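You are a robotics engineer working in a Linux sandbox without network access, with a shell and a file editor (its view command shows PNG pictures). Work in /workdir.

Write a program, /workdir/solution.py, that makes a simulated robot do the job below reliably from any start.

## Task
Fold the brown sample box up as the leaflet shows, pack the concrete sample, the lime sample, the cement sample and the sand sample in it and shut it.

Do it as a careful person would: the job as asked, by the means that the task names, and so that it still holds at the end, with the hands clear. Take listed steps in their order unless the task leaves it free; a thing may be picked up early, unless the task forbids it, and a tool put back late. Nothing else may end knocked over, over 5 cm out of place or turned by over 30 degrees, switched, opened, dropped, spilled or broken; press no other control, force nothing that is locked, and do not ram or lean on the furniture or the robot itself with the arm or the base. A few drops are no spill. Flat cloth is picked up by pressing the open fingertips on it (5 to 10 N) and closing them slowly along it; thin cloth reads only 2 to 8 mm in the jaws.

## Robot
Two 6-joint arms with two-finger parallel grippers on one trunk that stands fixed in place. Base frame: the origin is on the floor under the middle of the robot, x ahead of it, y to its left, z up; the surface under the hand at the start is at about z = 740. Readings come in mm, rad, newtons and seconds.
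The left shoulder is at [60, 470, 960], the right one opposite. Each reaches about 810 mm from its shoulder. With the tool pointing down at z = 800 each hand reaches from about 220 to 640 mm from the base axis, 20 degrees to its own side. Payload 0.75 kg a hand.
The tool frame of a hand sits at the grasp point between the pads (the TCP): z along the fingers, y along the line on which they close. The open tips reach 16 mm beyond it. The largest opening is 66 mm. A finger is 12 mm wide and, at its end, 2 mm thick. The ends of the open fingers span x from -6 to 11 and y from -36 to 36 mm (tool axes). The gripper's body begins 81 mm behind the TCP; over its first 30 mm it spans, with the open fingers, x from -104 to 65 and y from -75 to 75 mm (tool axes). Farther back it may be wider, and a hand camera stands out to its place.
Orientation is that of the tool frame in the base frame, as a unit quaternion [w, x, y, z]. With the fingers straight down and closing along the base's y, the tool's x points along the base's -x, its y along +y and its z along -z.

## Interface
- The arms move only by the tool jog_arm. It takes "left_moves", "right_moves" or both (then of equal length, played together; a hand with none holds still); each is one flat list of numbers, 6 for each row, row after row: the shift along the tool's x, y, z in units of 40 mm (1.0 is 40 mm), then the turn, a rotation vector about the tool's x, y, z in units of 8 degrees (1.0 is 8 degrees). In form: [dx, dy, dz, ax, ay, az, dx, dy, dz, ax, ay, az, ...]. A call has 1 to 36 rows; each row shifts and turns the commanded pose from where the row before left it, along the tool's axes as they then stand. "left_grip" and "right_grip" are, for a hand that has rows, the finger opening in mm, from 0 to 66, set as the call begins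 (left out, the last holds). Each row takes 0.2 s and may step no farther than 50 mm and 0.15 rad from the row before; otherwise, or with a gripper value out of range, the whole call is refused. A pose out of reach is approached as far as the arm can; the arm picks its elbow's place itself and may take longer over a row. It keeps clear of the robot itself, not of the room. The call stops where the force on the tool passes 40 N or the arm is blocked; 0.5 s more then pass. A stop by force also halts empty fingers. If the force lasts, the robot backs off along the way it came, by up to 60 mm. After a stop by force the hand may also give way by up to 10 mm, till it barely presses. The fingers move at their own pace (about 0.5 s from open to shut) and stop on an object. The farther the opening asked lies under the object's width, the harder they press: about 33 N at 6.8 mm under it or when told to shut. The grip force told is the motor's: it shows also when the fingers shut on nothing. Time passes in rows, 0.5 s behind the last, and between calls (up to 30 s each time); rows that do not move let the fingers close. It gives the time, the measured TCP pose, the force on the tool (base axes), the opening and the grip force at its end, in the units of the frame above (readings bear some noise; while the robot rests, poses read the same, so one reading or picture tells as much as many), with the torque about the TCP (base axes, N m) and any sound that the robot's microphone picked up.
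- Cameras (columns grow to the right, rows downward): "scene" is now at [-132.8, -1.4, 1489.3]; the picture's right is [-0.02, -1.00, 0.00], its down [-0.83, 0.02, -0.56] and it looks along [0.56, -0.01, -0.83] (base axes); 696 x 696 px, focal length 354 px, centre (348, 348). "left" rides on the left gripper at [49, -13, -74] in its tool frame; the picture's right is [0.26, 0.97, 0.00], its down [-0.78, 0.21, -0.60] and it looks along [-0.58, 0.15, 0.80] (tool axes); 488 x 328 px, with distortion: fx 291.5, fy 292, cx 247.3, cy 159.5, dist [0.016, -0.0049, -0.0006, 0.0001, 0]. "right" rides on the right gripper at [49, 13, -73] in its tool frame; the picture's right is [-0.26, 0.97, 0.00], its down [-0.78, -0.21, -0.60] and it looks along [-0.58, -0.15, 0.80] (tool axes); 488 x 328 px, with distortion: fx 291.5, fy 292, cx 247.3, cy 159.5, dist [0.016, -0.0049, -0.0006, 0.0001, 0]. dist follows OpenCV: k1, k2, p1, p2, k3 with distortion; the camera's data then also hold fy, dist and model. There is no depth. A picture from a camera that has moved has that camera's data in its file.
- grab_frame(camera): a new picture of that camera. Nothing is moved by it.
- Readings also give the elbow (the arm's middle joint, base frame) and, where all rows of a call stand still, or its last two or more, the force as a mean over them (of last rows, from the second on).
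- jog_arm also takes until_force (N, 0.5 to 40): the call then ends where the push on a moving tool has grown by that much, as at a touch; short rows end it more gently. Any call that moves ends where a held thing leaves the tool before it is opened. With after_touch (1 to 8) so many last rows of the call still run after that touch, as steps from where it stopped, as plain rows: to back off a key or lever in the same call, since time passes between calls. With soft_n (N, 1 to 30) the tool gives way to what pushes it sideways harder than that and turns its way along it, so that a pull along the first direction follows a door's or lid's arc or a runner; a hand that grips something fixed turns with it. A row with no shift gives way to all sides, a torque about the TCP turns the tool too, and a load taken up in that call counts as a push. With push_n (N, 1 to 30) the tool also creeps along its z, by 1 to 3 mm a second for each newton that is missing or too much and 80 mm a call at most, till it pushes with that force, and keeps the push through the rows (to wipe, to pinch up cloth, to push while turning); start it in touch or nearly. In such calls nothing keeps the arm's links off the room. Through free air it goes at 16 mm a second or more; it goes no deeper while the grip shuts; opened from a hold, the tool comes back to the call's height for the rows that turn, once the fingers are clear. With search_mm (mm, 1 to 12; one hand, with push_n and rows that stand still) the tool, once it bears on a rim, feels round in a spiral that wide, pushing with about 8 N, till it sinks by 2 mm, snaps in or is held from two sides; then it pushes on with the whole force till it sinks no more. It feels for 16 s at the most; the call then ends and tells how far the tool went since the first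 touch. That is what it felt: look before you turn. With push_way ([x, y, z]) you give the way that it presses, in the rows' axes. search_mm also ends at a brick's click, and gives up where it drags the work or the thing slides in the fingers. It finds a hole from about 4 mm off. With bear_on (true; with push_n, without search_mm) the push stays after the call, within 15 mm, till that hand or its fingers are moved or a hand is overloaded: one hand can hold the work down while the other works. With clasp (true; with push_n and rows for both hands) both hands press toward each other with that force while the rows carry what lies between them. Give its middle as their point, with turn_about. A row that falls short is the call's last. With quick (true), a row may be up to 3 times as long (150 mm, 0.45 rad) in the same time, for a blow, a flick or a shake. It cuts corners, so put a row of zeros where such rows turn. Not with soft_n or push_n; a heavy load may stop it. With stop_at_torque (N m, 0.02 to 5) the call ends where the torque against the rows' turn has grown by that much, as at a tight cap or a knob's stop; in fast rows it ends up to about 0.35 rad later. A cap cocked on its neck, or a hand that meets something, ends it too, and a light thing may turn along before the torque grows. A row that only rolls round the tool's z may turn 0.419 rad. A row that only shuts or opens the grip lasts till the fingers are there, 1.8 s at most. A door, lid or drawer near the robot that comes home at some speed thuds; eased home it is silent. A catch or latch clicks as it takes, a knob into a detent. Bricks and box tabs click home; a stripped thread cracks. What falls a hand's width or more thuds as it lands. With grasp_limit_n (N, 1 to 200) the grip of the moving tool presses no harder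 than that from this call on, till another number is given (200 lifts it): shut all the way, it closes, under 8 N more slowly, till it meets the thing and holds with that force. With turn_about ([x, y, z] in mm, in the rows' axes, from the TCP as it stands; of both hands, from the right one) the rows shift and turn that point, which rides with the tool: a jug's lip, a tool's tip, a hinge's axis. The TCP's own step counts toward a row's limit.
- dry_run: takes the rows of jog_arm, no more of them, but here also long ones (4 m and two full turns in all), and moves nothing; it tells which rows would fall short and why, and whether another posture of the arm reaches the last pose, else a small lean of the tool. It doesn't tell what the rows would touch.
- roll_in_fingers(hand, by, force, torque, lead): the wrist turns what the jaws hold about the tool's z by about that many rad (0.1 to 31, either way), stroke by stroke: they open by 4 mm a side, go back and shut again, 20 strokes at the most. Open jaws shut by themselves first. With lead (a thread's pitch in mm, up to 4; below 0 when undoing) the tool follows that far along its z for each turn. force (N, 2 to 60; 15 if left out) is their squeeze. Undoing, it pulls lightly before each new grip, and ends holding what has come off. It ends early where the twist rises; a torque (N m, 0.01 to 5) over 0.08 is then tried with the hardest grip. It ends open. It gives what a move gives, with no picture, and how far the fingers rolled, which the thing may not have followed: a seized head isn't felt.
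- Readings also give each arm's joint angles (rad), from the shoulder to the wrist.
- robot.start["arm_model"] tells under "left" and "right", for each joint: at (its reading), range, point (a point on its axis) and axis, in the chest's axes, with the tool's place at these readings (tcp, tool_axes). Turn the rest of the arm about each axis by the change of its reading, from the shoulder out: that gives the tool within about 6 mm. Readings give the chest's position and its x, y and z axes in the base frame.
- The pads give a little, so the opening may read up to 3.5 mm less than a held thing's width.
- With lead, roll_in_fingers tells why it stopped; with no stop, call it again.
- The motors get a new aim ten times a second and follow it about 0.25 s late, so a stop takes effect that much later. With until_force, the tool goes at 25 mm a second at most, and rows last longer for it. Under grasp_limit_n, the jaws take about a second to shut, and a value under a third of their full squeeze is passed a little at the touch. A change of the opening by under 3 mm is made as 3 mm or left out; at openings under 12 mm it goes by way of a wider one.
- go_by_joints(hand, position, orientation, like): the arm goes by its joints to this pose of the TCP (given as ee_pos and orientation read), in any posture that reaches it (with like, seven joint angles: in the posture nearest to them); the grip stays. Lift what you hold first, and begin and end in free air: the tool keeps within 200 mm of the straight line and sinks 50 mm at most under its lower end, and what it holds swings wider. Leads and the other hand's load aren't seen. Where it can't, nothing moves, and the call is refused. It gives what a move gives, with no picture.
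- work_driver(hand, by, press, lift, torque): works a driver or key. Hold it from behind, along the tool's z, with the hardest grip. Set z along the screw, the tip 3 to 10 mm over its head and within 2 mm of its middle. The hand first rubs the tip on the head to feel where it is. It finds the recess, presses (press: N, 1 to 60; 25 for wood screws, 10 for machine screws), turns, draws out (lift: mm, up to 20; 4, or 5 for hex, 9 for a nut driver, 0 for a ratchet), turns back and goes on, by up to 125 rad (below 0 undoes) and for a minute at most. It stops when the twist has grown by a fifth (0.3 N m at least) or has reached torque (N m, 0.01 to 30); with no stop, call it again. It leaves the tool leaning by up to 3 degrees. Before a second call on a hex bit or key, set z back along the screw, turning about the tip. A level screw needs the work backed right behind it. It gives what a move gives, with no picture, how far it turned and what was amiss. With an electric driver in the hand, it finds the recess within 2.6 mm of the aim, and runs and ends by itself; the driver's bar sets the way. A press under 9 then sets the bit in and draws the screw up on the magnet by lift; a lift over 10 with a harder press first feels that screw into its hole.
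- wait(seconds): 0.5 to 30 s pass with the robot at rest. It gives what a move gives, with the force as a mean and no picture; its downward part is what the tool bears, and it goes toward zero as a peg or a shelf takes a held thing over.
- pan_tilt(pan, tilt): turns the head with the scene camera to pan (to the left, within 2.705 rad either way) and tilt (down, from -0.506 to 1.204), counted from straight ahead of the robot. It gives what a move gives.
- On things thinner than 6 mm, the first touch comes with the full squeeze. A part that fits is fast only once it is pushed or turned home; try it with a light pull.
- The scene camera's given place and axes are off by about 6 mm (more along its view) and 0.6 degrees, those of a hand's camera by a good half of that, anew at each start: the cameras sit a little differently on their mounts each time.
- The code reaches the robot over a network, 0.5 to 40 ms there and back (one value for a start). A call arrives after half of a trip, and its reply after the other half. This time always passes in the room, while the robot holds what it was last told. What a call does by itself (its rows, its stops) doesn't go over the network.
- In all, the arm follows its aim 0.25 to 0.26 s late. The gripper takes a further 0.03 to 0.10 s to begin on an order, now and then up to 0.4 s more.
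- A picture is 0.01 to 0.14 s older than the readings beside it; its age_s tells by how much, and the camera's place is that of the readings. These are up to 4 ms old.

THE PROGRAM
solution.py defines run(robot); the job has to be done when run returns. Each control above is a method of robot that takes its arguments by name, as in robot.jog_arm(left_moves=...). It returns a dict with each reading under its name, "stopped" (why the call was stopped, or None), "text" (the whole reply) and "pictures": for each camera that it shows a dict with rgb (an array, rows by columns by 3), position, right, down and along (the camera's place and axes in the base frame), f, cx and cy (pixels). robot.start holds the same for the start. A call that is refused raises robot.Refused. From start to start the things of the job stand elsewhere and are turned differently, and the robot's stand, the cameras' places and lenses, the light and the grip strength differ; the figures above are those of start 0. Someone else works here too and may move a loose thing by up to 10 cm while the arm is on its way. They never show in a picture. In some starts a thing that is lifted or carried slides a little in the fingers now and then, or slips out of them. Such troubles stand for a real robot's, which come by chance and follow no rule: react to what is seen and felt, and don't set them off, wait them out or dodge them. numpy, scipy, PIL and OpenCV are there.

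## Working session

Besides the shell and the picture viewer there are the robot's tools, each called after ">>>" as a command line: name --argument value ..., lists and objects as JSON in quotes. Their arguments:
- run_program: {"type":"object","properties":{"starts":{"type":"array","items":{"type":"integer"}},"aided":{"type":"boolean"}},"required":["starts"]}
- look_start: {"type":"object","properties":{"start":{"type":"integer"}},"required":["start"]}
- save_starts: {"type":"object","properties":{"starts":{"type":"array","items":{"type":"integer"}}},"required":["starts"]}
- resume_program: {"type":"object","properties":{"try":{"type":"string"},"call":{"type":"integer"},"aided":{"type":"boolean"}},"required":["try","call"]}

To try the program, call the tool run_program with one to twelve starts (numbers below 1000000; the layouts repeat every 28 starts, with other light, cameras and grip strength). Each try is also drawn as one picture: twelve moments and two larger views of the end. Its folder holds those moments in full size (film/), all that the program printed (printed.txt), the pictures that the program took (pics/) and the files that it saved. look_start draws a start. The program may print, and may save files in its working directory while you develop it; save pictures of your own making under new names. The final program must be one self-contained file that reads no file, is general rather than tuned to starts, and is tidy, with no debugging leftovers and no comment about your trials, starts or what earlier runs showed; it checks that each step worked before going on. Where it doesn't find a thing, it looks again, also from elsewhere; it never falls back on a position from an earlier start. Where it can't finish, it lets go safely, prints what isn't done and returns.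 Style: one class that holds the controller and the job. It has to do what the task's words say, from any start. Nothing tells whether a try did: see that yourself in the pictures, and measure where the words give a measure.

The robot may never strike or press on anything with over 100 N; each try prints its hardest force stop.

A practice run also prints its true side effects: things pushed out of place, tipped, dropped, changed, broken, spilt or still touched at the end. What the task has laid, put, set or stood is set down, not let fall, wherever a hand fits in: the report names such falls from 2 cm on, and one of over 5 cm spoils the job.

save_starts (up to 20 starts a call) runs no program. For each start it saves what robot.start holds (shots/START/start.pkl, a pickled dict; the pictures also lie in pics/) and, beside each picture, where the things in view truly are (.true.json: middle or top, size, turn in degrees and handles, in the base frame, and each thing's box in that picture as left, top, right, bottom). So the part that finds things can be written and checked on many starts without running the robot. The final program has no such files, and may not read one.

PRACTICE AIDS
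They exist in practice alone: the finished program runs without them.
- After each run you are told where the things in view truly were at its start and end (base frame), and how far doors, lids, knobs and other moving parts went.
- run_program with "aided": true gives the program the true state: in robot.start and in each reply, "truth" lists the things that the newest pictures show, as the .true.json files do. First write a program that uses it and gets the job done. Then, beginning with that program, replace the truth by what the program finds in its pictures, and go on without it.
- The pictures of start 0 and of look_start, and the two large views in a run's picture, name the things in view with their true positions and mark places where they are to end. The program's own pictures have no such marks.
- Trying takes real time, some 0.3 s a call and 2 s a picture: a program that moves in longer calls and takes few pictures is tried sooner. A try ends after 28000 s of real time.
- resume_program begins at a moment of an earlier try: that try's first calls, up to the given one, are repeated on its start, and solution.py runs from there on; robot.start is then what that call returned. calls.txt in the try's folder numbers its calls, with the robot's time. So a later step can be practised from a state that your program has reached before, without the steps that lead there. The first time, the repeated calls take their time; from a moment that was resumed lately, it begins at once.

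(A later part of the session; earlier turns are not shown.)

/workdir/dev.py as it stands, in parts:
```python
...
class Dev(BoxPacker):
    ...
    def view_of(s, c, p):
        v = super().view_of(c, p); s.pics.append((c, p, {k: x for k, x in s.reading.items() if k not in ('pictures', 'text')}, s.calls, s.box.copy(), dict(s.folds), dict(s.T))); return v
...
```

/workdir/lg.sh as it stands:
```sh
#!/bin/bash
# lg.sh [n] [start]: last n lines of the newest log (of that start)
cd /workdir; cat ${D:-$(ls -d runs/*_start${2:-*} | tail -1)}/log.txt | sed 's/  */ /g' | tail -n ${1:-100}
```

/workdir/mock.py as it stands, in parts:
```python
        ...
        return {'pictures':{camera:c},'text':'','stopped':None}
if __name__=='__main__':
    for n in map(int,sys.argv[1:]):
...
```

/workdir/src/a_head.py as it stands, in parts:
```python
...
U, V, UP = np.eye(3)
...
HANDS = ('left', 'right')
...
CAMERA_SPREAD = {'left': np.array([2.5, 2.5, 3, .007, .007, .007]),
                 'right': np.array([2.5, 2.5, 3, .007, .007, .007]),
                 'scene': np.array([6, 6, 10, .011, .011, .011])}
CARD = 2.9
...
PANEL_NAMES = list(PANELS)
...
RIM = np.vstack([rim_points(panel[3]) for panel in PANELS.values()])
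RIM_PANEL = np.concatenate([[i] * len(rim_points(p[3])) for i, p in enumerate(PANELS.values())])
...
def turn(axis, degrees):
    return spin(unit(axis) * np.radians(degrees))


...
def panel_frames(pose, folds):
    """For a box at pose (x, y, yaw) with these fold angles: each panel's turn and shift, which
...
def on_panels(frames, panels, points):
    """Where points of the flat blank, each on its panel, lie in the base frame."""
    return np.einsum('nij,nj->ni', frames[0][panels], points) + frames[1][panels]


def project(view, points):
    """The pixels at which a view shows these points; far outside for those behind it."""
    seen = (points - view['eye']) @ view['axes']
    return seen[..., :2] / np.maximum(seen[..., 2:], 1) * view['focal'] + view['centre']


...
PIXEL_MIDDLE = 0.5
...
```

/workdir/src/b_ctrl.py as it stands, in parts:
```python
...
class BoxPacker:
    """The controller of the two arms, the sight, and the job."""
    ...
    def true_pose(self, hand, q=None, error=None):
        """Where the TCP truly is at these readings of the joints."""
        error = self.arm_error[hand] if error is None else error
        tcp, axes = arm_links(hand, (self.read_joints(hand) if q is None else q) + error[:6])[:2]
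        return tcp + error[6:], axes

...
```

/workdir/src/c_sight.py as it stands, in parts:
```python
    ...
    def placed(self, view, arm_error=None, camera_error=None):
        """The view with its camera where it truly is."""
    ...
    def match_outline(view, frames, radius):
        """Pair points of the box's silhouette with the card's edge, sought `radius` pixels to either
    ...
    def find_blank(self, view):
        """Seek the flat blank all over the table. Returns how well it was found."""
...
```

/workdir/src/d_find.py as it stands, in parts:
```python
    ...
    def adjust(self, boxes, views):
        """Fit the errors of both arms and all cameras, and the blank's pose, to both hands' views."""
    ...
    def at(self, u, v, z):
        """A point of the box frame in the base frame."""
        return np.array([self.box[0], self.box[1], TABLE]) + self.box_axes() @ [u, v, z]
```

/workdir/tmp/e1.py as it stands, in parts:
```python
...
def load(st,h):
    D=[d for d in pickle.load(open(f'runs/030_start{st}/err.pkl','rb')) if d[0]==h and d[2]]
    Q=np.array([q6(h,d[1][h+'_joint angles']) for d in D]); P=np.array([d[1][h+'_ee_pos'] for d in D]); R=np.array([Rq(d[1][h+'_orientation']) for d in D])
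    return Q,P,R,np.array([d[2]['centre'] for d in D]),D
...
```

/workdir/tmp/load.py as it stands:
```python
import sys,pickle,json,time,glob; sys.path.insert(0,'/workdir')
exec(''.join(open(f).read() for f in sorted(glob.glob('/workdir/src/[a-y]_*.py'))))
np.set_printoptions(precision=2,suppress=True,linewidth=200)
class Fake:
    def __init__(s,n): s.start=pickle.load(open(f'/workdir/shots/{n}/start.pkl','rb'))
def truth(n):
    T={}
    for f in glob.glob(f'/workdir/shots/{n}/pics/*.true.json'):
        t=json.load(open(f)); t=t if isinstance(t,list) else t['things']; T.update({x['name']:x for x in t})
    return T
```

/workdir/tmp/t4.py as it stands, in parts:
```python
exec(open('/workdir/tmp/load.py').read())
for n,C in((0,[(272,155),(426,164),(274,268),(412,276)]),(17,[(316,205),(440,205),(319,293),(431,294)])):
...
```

>>> run_program --starts '[0,17]' --aided true

```text
start 0: the program ran to its end; ended at 223 s after 85 calls; force stops 0; side effects: none; picture: runs/032_start0/film.png
truly, at the start (base frame, mm): brown sample box middle [389.0, -81.0, 741.0], turned -6.0 degrees; concrete sample middle [363.0, -315.0, 754.0], turned 24.0 degrees; brown sample box inside top [390.0, -79.0, 743.0], turned -6.0 degrees; lime sample middle [431.0, 248.0, 756.0], turned 72.0 degrees; cement sample middle [579.0, -413.0, 756.0], turned -174.0 degrees; sand sample middle [308.0, 218.0, 756.0], turned -118.0 degrees; brown sample box back wall middle [399.0, 12.0, 741.0], turned to -0.0 degrees (shut 90.0, open 0.0); brown sample box lid middle [407.0, 100.0, 741.0], turned to 0.0 degrees (shut 90.0, open 0.0); brown sample box left back ear middle [286.0, 23.0, 741.0], turned to 0.0 degrees (shut 90.0, open 0.0); brown sample box left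 lid wing middle [305.0, 113.0, 741.0], turned to 0.0 degrees (shut 90.0, open 0.0); brown sample box inner wall middle [375.0, -223.0, 741.0], turned to 0.0 degrees (shut 90.0, open 0.0); brown sample box wall top middle [378.0, -198.0, 741.0], turned to -0.0 degrees (shut 90.0, open 0.0); brown sample box front wall middle [380.0, -174.0, 741.0], turned to -0.0 degrees (shut 90.0, open 0.0); brown sample box left front ear middle [268.0, -164.0, 741.0], turned to -0.0 degrees (shut 90.0, open 0.0); brown sample box left side middle [277.0, -70.0, 741.0], turned to 0.0 degrees (shut 90.0, open 0.0); brown sample box lid flap middle [416.0, 183.0, 741.0], turned to 0.0 degrees (shut 90.0, open 0.0)
truly, at the end (base frame, mm): brown sample box middle [389.0, -81.0, 741.0], turned -6.0 degrees; concrete sample middle [363.0, -315.0, 754.0], turned 24.0 degrees; brown sample box inside top [390.0, -79.0, 743.0], turned -6.0 degrees; lime sample middle [431.0, 248.0, 756.0], turned 72.0 degrees; cement sample middle [579.0, -413.0, 756.0], turned -174.0 degrees; sand sample middle [308.0, 218.0, 756.0], turned -118.0 degrees; brown sample box inner wall middle [375.0, -223.0, 741.0], turned to 0.0 degrees (shut 90.0, open 0.0); brown sample box wall top middle [378.0, -198.0, 741.0], turned to -0.0 degrees (shut 90.0, open 0.0); brown sample box front wall middle [380.0, -174.0, 741.0], turned to -0.0 degrees (shut 90.0, open 0.0); brown sample box lid flap middle [416.0, 183.0, 741.0], turned to 0.0 degrees (shut 90.0, open 0.0); brown sample box left front ear middle [268.0, -164.0, 741.0], turned to -0.0 degrees (shut 90.0, open 0.0); brown sample box right front ear middle [492.0, -187.0, 741.0], turned to -0.0 degrees (shut 90.0, open 0.0)
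truly, parts that move: brown sample box back wall turns from 90 (shut) to 0 (open) degrees: -0 at the start, -0 to -0 on the way, -0 at the end; brown sample box lid turns from 90 (shut) to 0 (open) degrees: 0 at the start, 0 to 0 on the way, 0 at the end; brown sample box left back ear turns from 90 (shut) to 0 (open) degrees: 0 at the start, 0 to 0 on the way, 0 at the end; brown sample box left lid wing turns from 90 (shut) to 0 (open) degrees: 0 at the start, 0 to 0 on the way, 0 at the end; brown sample box inner wall turns from 90 (shut) to 0 (open) degrees: 0 at the start, 0 to 0 on the way, 0 at the end; brown sample box wall top turns from 90 (shut) to 0 (open) degrees: -0 at the start, -0 to -0 on the way, -0 at the end; brown sample box front wall turns from 90 (shut) to 0 (open) degrees: -0 at the start, -0 to -0 on the way, -0 at the end; brown sample box left front ear turns from 90 (shut) to 0 (open) degrees: -0 at the start, -0 to -0 on the way, -0 at the end

start 17: the program ran to its end; ended at 205 s after 83 calls; force stops 0; side effects: none; picture: runs/032_start17/film.png
truly, at the start (base frame, mm): brown sample box middle [391.0, 48.0, 741.0], turned 176.0 degrees; concrete sample middle [378.0, -331.0, 754.0], turned 176.0 degrees; brown sample box inside top [391.0, 46.0, 743.0], turned 176.0 degrees; lime sample middle [557.0, 234.0, 756.0], turned 34.0 degrees; cement sample middle [508.0, -288.0, 756.0], turned -67.0 degrees; sand sample middle [570.0, 377.0, 756.0], turned -175.0 degrees; brown sample box lid middle [377.0, -133.0, 741.0], turned to 0.0 degrees (shut 90.0, open 0.0); brown sample box lid flap middle [371.0, -216.0, 741.0], turned to 0.0 degrees (shut 90.0, open 0.0); brown sample box wall top middle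 [400.0, 166.0, 741.0], turned to -0.0 degrees (shut 90.0, open 0.0); brown sample box inner wall middle [402.0, 190.0, 741.0], turned to 0.0 degrees (shut 90.0, open 0.0); brown sample box front wall middle [398.0, 141.0, 741.0], turned to -0.0 degrees (shut 90.0, open 0.0); brown sample box left lid wing middle [480.0, -143.0, 741.0], turned to 0.0 degrees (shut 90.0, open 0.0); brown sample box right front ear middle [285.0, 152.0, 741.0], turned to -0.0 degrees (shut 90.0, open 0.0); brown sample box right lid wing middle [274.0, -128.0, 741.0], turned to 0.0 degrees (shut 90.0, open 0.0); brown sample box back wall middle [384.0, -45.0, 741.0], turned to -0.0 degrees (shut 90.0, open 0.0); brown sample box left front ear middle [511.0, 135.0, 741.0], turned to -0.0 degrees (shut 90.0, open 0.0)
truly, at the end (base frame, mm): brown sample box middle [391.0, 48.0, 741.0], turned 176.0 degrees; concrete sample middle [378.0, -331.0, 754.0], turned 176.0 degrees; brown sample box inside top [391.0, 46.0, 743.0], turned 176.0 degrees; lime sample middle [557.0, 234.0, 756.0], turned 34.0 degrees; cement sample middle [508.0, -288.0, 756.0], turned -67.0 degrees; sand sample middle [570.0, 377.0, 756.0], turned -175.0 degrees; brown sample box lid flap middle [371.0, -216.0, 741.0], turned to 0.0 degrees (shut 90.0, open 0.0); brown sample box inner wall middle [402.0, 190.0, 741.0], turned to 0.0 degrees (shut 90.0, open 0.0); brown sample box wall top middle [400.0, 166.0, 741.0], turned to -0.0 degrees (shut 90.0, open 0.0); brown sample box right front ear middle [285.0, 152.0, 741.0], turned to -0.0 degrees (shut 90.0, open 0.0); brown sample box lid middle [377.0, -133.0, 741.0], turned to 0.0 degrees (shut 90.0, open 0.0); brown sample box right lid wing middle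 [274.0, -128.0, 741.0], turned to 0.0 degrees (shut 90.0, open 0.0)
truly, parts that move: brown sample box lid turns from 90 (shut) to 0 (open) degrees: 0 at the start, 0 to 0 on the way, 0 at the end; brown sample box lid flap turns from 90 (shut) to 0 (open) degrees: 0 at the start, 0 to 0 on the way, 0 at the end; brown sample box wall top turns from 90 (shut) to 0 (open) degrees: -0 at the start, -0 to -0 on the way, -0 at the end; brown sample box inner wall turns from 90 (shut) to 0 (open) degrees: 0 at the start, 0 to 0 on the way, 0 at the end; brown sample box front wall turns from 90 (shut) to 0 (open) degrees: -0 at the start, -0 to -0 on the way, -0 at the end; brown sample box left lid wing turns from 90 (shut) to 0 (open) degrees: 0 at the start, 0 to 0 on the way, 0 at the end; brown sample box right front ear turns from 90 (shut) to 0 (open) degrees: -0 at the start, -0 to -0 on the way, -0 at the end; brown sample box right lid wing turns from 90 (shut) to 0 (open) degrees: 0 at the start, 0 to 0 on the way, 0 at the end
```

```bash
cd /workdir && ./lg.sh 30 0; ./lg.sh 30 17
```

```text
=== stage 0 after call 0
shares [1. 1. 1. 1. 1. 1. 1. 1. 0.9 1. 1. 1. 0.9 1. 0.8 0.9 0.9 1. 0.8 0.9 0.9 0.9]
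doubt [5.1 1.7 1.5 0.5 0.6 7. 3.4 2.7 0.7]
left [ 6.8 2.2 1.8 1.2 31. 3.5 2.8 -0.4 1.4] [-2.1 0.5 -1.1 -6.4 3.4 3.9]
right [-15. 0.4 -4.1 52.8 21.9 14.3 3.5 0.8 1.6] [ 1.4 6. -3.2 -4. -5.5 -4.2]
scene [ 0.5 17.4 1.1 13.6 4. -5.3] box [389.1 -77.8 -5.5] box(389,-81,-6.0,t0) 
221.0 (array([702.5, 18. , 740. ]), array([0.1, 1. , 0. ]), np.float64(221.109737622313))
concrete sample [ 362. -312. 24.] 0.7263987064361572 [363.0, -315.0, 754.0]
lime sample [428. 252. 0.] 0.5850634574890137 [431.0, 248.0, 756.0]
cement sample [ 581. -411. 0.] 0.5711772441864014 [579.0, -413.0, 756.0]
sand sample [302. 219. 0.] 0.8237758874893188 [308.0, 218.0, 756.0]
=== stage 1 after call 85
=== stage 0 after call 0
shares [1. 0.9 0.9 1. 0.8 0.9 1. 1. 1. 1. 1. 1. 1. 1. 1. 1. 1. 0.9 0.9 1. 1. 1. ]
doubt [5.3 1.6 1.4 0.5 0.6 6.9 3.5 2.8 0.6]
left [-25.3 11.4 -3.9 89.6 -27.1 17.8 -0.3 -3.3 1. ] [-2.4 -1. -5.7 -7. -4.9 -1.4]
right [ -1.6 2.5 -10.2 11.2 -3.4 -16.3 2.7 1.6 -1.2] [ 2.3 2.3 -1.2 0.2 2. -0.2]
scene [-3.4 6.6 -6.8 26.2 -4.2 -3.5] box [396.6 49.6 175.9] box(391,48,176.0,t0) 
227.0 (array([694.3, -96. , 740. ]), array([0., 1., 0.]), np.float64(222.01161935216348))
concrete sample [ 383. -330. 176.] 0.683693528175354 [378.0, -331.0, 754.0]
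lime sample [560. 237. 0.] 0.5953211784362793 [557.0, 234.0, 756.0]
cement sample [ 515. -285. 0.] 0.5942362546920776 [508.0, -288.0, 756.0]
sand sample [572. 381. 0.] 0.7213014364242554 [570.0, 377.0, 756.0]
=== stage 1 after call 83
```

```bash
cd /workdir && cat > tmp/cal.py <<'E'
exec(open('/workdir/tmp/load.py').read())
np.set_printoptions(precision=1)
def redo(run,n):
    b=BoxPacker(Fake(n)); P=pickle.load(open(f'/workdir/runs/{run}_start{n}/pics.pkl','rb')); V=[]
    for c,p,r,*_ in P[:24]: b.reading=r; V.append(b.view_of(c,p))
    assert [v['camera'] for v in V[:1]+V[11:13]+V[23:]]==['scene']*4
    b.find_blank(V[0]); b.adjust([b.box,b.box],[V[:11],V[12:23]]); return b,[b.placed(v) for v in V[:11]+V[12:23]]
def check(b,n):
    T=truth(n); t=T['brown sample box']; R=turn(UP,t['yaw']-b.box[2]); o=''
    for h in HANDS:
        D=[d for d in pickle.load(open(f'/workdir/runs/030_start{n}/err.pkl','rb')) if d[0]==h and d[2]]; E=[];A=[]
        for d in D:
            b.reading=d[1]; p,ax=b.true_pose(h); p=np.array([*t['centre'][:2],740])+R@(p-b.at(0,0,0)); E.append(np.array(d[2]['centre'])-p); A.append(R@ax)
        E=np.array(E);A=np.array(A); off=np.linalg.lstsq(A.reshape(-1,3),E.ravel(),rcond=None)[0]; e=E-A@off
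        o+=f' {h} off{off} mean{e.mean(0)} sd{e.std(0)}'
    return o
def edges(b,V,acc):
    F=panel_frames(b.box,{})
    for v in V:
        if v['camera']=='scene': continue
        i,px,nm,_=b.match_outline(v,F,4); P=on_panels(F,RIM_PANEL[i],RIM[i,:3]); m=((px-project(v,P))*nm).sum(1)
        out=np.cross(RIM[i,3:],UP); g=((project(v,on_panels(F,RIM_PANEL[i],RIM[i,:3]+out))-project(v,P))*nm).sum(1)
        for k,mm,gg in zip(i,m,g):
            nme=PANEL_NAMES[RIM_PANEL[k]]; o=np.cross(RIM[k,3:],UP)*np.sign(gg); key=(nme if isinstance(nme,str) else nme[0],int(round(np.degrees(np.arctan2(o[1],abs(o[0]))))))
            if abs(gg)>.4: acc.setdefault(key,[]).append((mm/abs(gg),RIM[k,2]))
if __name__=='__main__':
  for PIXEL_MIDDLE in(.5,0):
    acc={}
    for n in(0,17):
        b,V=redo('032',n); print(n,check(b,n)); print('  ',*[b.camera_error[h]*np.r_[1,1,1,[1000]*3] for h in CAMERA_SPREAD]); edges(b,V,acc)
    if PIXEL_MIDDLE:
      for k,a in sorted(acc.items()):
        a=np.array(a)
        if len(a)>15: print(k,len(a),'top %.1f bottom %.1f |'%tuple(np.median(a[a[:,1]==z,0]) if (a[:,1]==z).any() else 0 for z in(CARD,0)),end=' ')
      print()
E
time python3 tmp/cal.py
```

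```text
Traceback (most recent call last):
  File "/workdir/tmp/cal.py", line 30, in <module>
    b,V=redo('032',n); print(n,check(b,n)); print('  ',*[b.camera_error[h]*np.r_[1,1,1,[1000]*3] for h in CAMERA_SPREAD]); edges(b,V,acc)
                               ~~~~~^^^^^
  File "/workdir/tmp/cal.py", line 13, in check
    b.reading=d[1]; p,ax=b.true_pose(h); p=np.array([*t['centre'][:2],740])+R@(p-b.at(0,0,0)); E.append(np.array(d[2]['centre'])-p); A.append(R@ax)
                         ~~~~~~~~~~~^^^
  File "<string>", line 294, in true_pose
  File "<string>", line 136, in arm_links
TypeError: can't multiply sequence by non-int of type 'numpy.float64'

real	0m4.244s
user	0m6.278s
sys	0m0.140s
```

```bash
cd /workdir && sed -i "s/b,V=redo('032',n)/b,W=redo('032',n)/; s/edges(b,V,acc)$/edges(b,W,acc)/" tmp/cal.py && time python3 tmp/cal.py
```

```text
0  left off[-1.2  0.6  7.7] mean[ 0.2  0.4 -0. ] sd[0.5 0.4 0.6] right off[ 1.  -0.3  7.9] mean[ 0.3 -0.3 -0.4] sd[0.9 0.9 0.7]
   [-2.1  0.5 -1.1 -6.5  3.4  3.9] [ 1.4  6.  -3.2 -4.  -5.5 -4.2] [ 0.5 17.4  1.1 13.6  4.  -5.3]
17  left off[ 2.5 -0.1  5.3] mean[-0.2  0.2  0. ] sd[0.8 0.6 0.8] right off[ 3.5 -0.   8. ] mean[-0.4 -0.3  0. ] sd[0.9 0.6 0.8]
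   [-2.4 -1.  -5.7 -7.  -4.9 -1.4] [ 2.3  2.3 -1.2  0.2  2.  -0.2] [-3.4  6.6 -6.8 26.2 -4.2 -3.5]
('back ear', 0) 253 top -0.3 bottom -0.1 | ('back ear', 30) 113 top -0.6 bottom -0.7 | ('back ear', 90) 180 top 1.0 bottom 0.1 | ('back wall', 90) 23 top 0.6 bottom -0.6 | ('flap', 18) 120 top -0.0 bottom -0.6 | ('flap', 90) 309 top 0.2 bottom 0.2 | ('front ear', -90) 124 top 1.3 bottom 0.1 | ('front ear', -30) 89 top 0.1 bottom 0.3 | ('front ear', 0) 210 top -0.8 bottom -0.5 | ('inner wall', -90) 325 top 1.0 bottom 0.5 | ('inner wall', -3) 265 top -0.2 bottom 0.1 | ('lid', 0) 69 top 0.7 bottom 1.2 | ('lid', 90) 19 top 0.1 bottom 0.4 | ('side', 0) 1043 top -0.0 bottom 0.1 | ('wing', -73) 56 top 0.6 bottom -0.0 | ('wing', -45) 169 top 0.2 bottom -0.0 | ('wing', -29) 158 top -0.6 bottom -1.0 | ('wing', 0) 337 top -0.4 bottom -0.1 | ('wing', 72) 132 top 0.8 bottom 0.7 | 
0  left off[-1.2  0.7  7.7] mean[0.2 0.4 0. ] sd[0.5 0.4 0.6] right off[ 1.  -0.3  7.8] mean[ 0.3 -0.3 -0.3] sd[0.9 0.9 0.7]
   [-1.9  0.7 -1.1 -7.2  4.2  4.4] [ 1.6  6.  -3.3 -5.1 -4.9 -4. ] [ 0.6 17.5  1.3 12.5  5.1 -5.3]
17  left off[ 2.5 -0.1  5.3] mean[-0.2  0.2  0. ] sd[0.8 0.6 0.8] right off[ 3.5 -0.   7.9] mean[-0.4 -0.3  0. ] sd[0.9 0.6 0.8]
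   [-2.2 -0.7 -5.6 -7.7 -4.3 -1. ] [ 2.4  2.4 -1.4 -0.8  2.8  0.2] [-3.1  6.8 -6.6 24.8 -3.  -3.5]
real	0m16.051s
user	0m24.364s
sys	0m0.156s
```

```bash
cd /workdir && for r in 021 027; do cat runs/${r}_start0/log.txt | sed 's/\.0\b//g; s/w66\.[0-9]//g; s/ t0 / /; s/\. / /g; s/\.\]/]/g; s/-0\([] ]\)/0\1/g; s/, 741//; s/  */ /g; s/ [lr]\(s\|be\|fe\)=[0-9]*//g; s/ r\[[^]]*\]//; s/box\[[^]]*\] [-0-9.]*//' | grep -v '^[0-9.]* None' | cut -c1-120 | tail -n 24; done
```

```text
=== stage 6 begins after call 67
[285] release r at[0.5 -48.6 100.9] e[0.5 1.4 -2.1] F[1 0 -4] w0  
[289] r at[-30.5 -263.4 220.8] e[0 1.2 0.8] F[1 2 -4] w0  
[291] hold b44 l at[-2.4 54.6 27.9] e[-2.4 -0.4 -0.1] F[-5 4 3] w0  
[293] press CLEAR[264 23 149] l at[-1.7 54.3 2 ] e[-1.7 -0.7 -1 ] F[-1 -3 27] w0  
=== stage 7 begins after call 71
[296] front r at[-0.3 -170.7 14 ] e[-0.3 1 -1 ] F[2 1 2]  
[298] table r at[-2 -170.7 -0.7] e[-2 0 1.3] F[-6 -9 16]  
[299] edge CLEAR[136 23 130] l at[-3.3 54.7 1.9] e[-3.3 -0.3 -1.1] F[-5 3 25] w0 r at[0.1 -159.8 -1.1] e[0.1 2.9 0.9] r[
[300] lift3 r at[0.4 -158.5 3.2] e[0.4 0.8 -4.3] F[0 -14 -6]  wt=0.7 fw=2.7.8.4.5.8.4 
[301] lift6 r at[0.3 -156.9 12.9] e[0.3 0.9 -3 ] F[0 -13 -4]  iw=5.7 wt=6.3 fw=3.6.8.4.5.8.4 
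[302] lift9 r at[0.8 -154 21.9] e[0.8 1.6 -2.2] F[0 -14 -4]  iw=10.4 wt=11.1 fw=4.8.8.4.5.8.4 
[303] lift11 r at[0.6 -151.1 27.6] e[0.6 2.4 -1.7] F[-1 -14 -2]  iw=13.8 wt=14.5 fw=5.7.8.4.5.8.4 
[304] lift13 r at[0.7 -146 34.9] e[0.7 5.1 0.5] F[1 -11 0]  iw=14.4 wt=23.6 fw=6.1.8.4.5.8.4 
[305] lift15 r at[-4.6 -132.3 42.1] e[-4.6 16 2.8] F[0 -1 -3]  wt=13 iw=-1.4.4.5.8.4 
[307] off CLEAR[117 23 139] l at[-3.3 56.4 1.9] e[-3.3 1.4 -1.1] F[-4 0 25] w0 r at[-1.7 -175 59.1] e[-1.7 2.7 -0.9] r[0
=== stage 8 begins after call 81
=== stage 10 begins after call 91
[326] sq r at[1.1 -55.7 15.2] e[1.1 4.3 1.2] F[-3 -3 5] w29.9  iw=61.2 wt=86.5 fw=87.5.7.4 
0.6
[327] sq r at[-1.2 -58.2 6.8] e[-1.2 4.8 -1.2] F[2 4 5] w26.4  iw=66.3 fw=88.5 wt=93.7.4.3.3 
1.9
[329] sq22 r at[-1.4 -57.3 6.2] e[-1.4 2.7 -1.8] F[-4 -4 5] w23.5  iw=66.6 fw=88.5 wt=92.9.7.4.4.3 
[330] sq19 r at[-1.4 -58.1 6.2] e[-1.4 3.4 -1.8] F[4 5 6] w21.5  iw=74.3 fw=88.4 wt=87.8.7.4.9 
[331] sq16 r at[-1.4 -59.2 6.2] e[-1.4 3.8 -1.8] F[4 5 -2] w18.8  iw=84.3 fw=88.4 wt=81.4.7.4.6.4 
[333] sq13 r at[-1.3 -61.2 6.5] e[-1.3 3.3 -1.5] F[3 7 0] w15.1  iw=97.5 fw=88.9 wt=73.6.7.4.1 
[334] sq10 r at[-1.2 -63.4 6.2] e[-1.2 2.6 -1.8] F[5 7 1] w10.7  fw=89.8 iw=108.1 wt=69.7.7.4 
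[335] sq7 r at[-1.5 -63.8 6.1] e[-1.5 3.7 -1.9] F[7 10 0] w9  fw=89.9 iw=109.4 wt=70.7.7.4.2.2 
[336] sq4 r at[-1.6 -63.8 6.1] e[-1.6 5.2 -1.9] F[6 10 -3] w8.7  fw=89.9 iw=109.4 wt=70.8.7.4.2.2 
[337] down r at[-1.6 -63.9 6 ] e[-1.6 4.1 -2 ] F[1 1 6] w8.7  fw=89.9 iw=109 wt=71.2.7.4.2.2 
[338] lim15 r at[-1.6 -63.9 6 ] e[-1.6 4.1 -2 ] F[1 2 7] w8.7  fw=89.9 iw=108.9 wt=71.2.7.4.2.2 
[340] lim8 r at[-1.7 -63.9 5.9] e[-1.7 4.1 -2.1] F[1 3 7] w9.3  fw=89.9 iw=108.3 wt=71.8.7.4.2.2 
[341] lim4 r at[-1.8 -64 5.7] e[-1.8 4 -2.3] F[1 3 6] w9.6  fw=89.8 iw=107 wt=73.2.7.4.3.3 
[342] open r at[-2.4 -67.1 2.8] e[-2.4 1.1 -5.2] F[1 2 -4] w23.5  fw=89.6 iw=105.4 wt=73.2.7.4.3.3 
[348] wait l at[-1.9 54.8 2.1] e[-2.3 2.8 -0.9] F[0 -1 28] w0 r at[-1.4 -66.2 4.5] e[-1.4 2 -3.5] r[0 0 0] F[2 2 -2] w23
[358] wait l at[-1.8 54.8 2.1] e[-2.2 2.8 -0.9] F[-1 0 27] w0 r at[-0.7 -65.2 6.2] e[-0.7 3 -1.8] r[0 0 0] F[0 2 -2] w23
=== stage 11 begins after call 107
```

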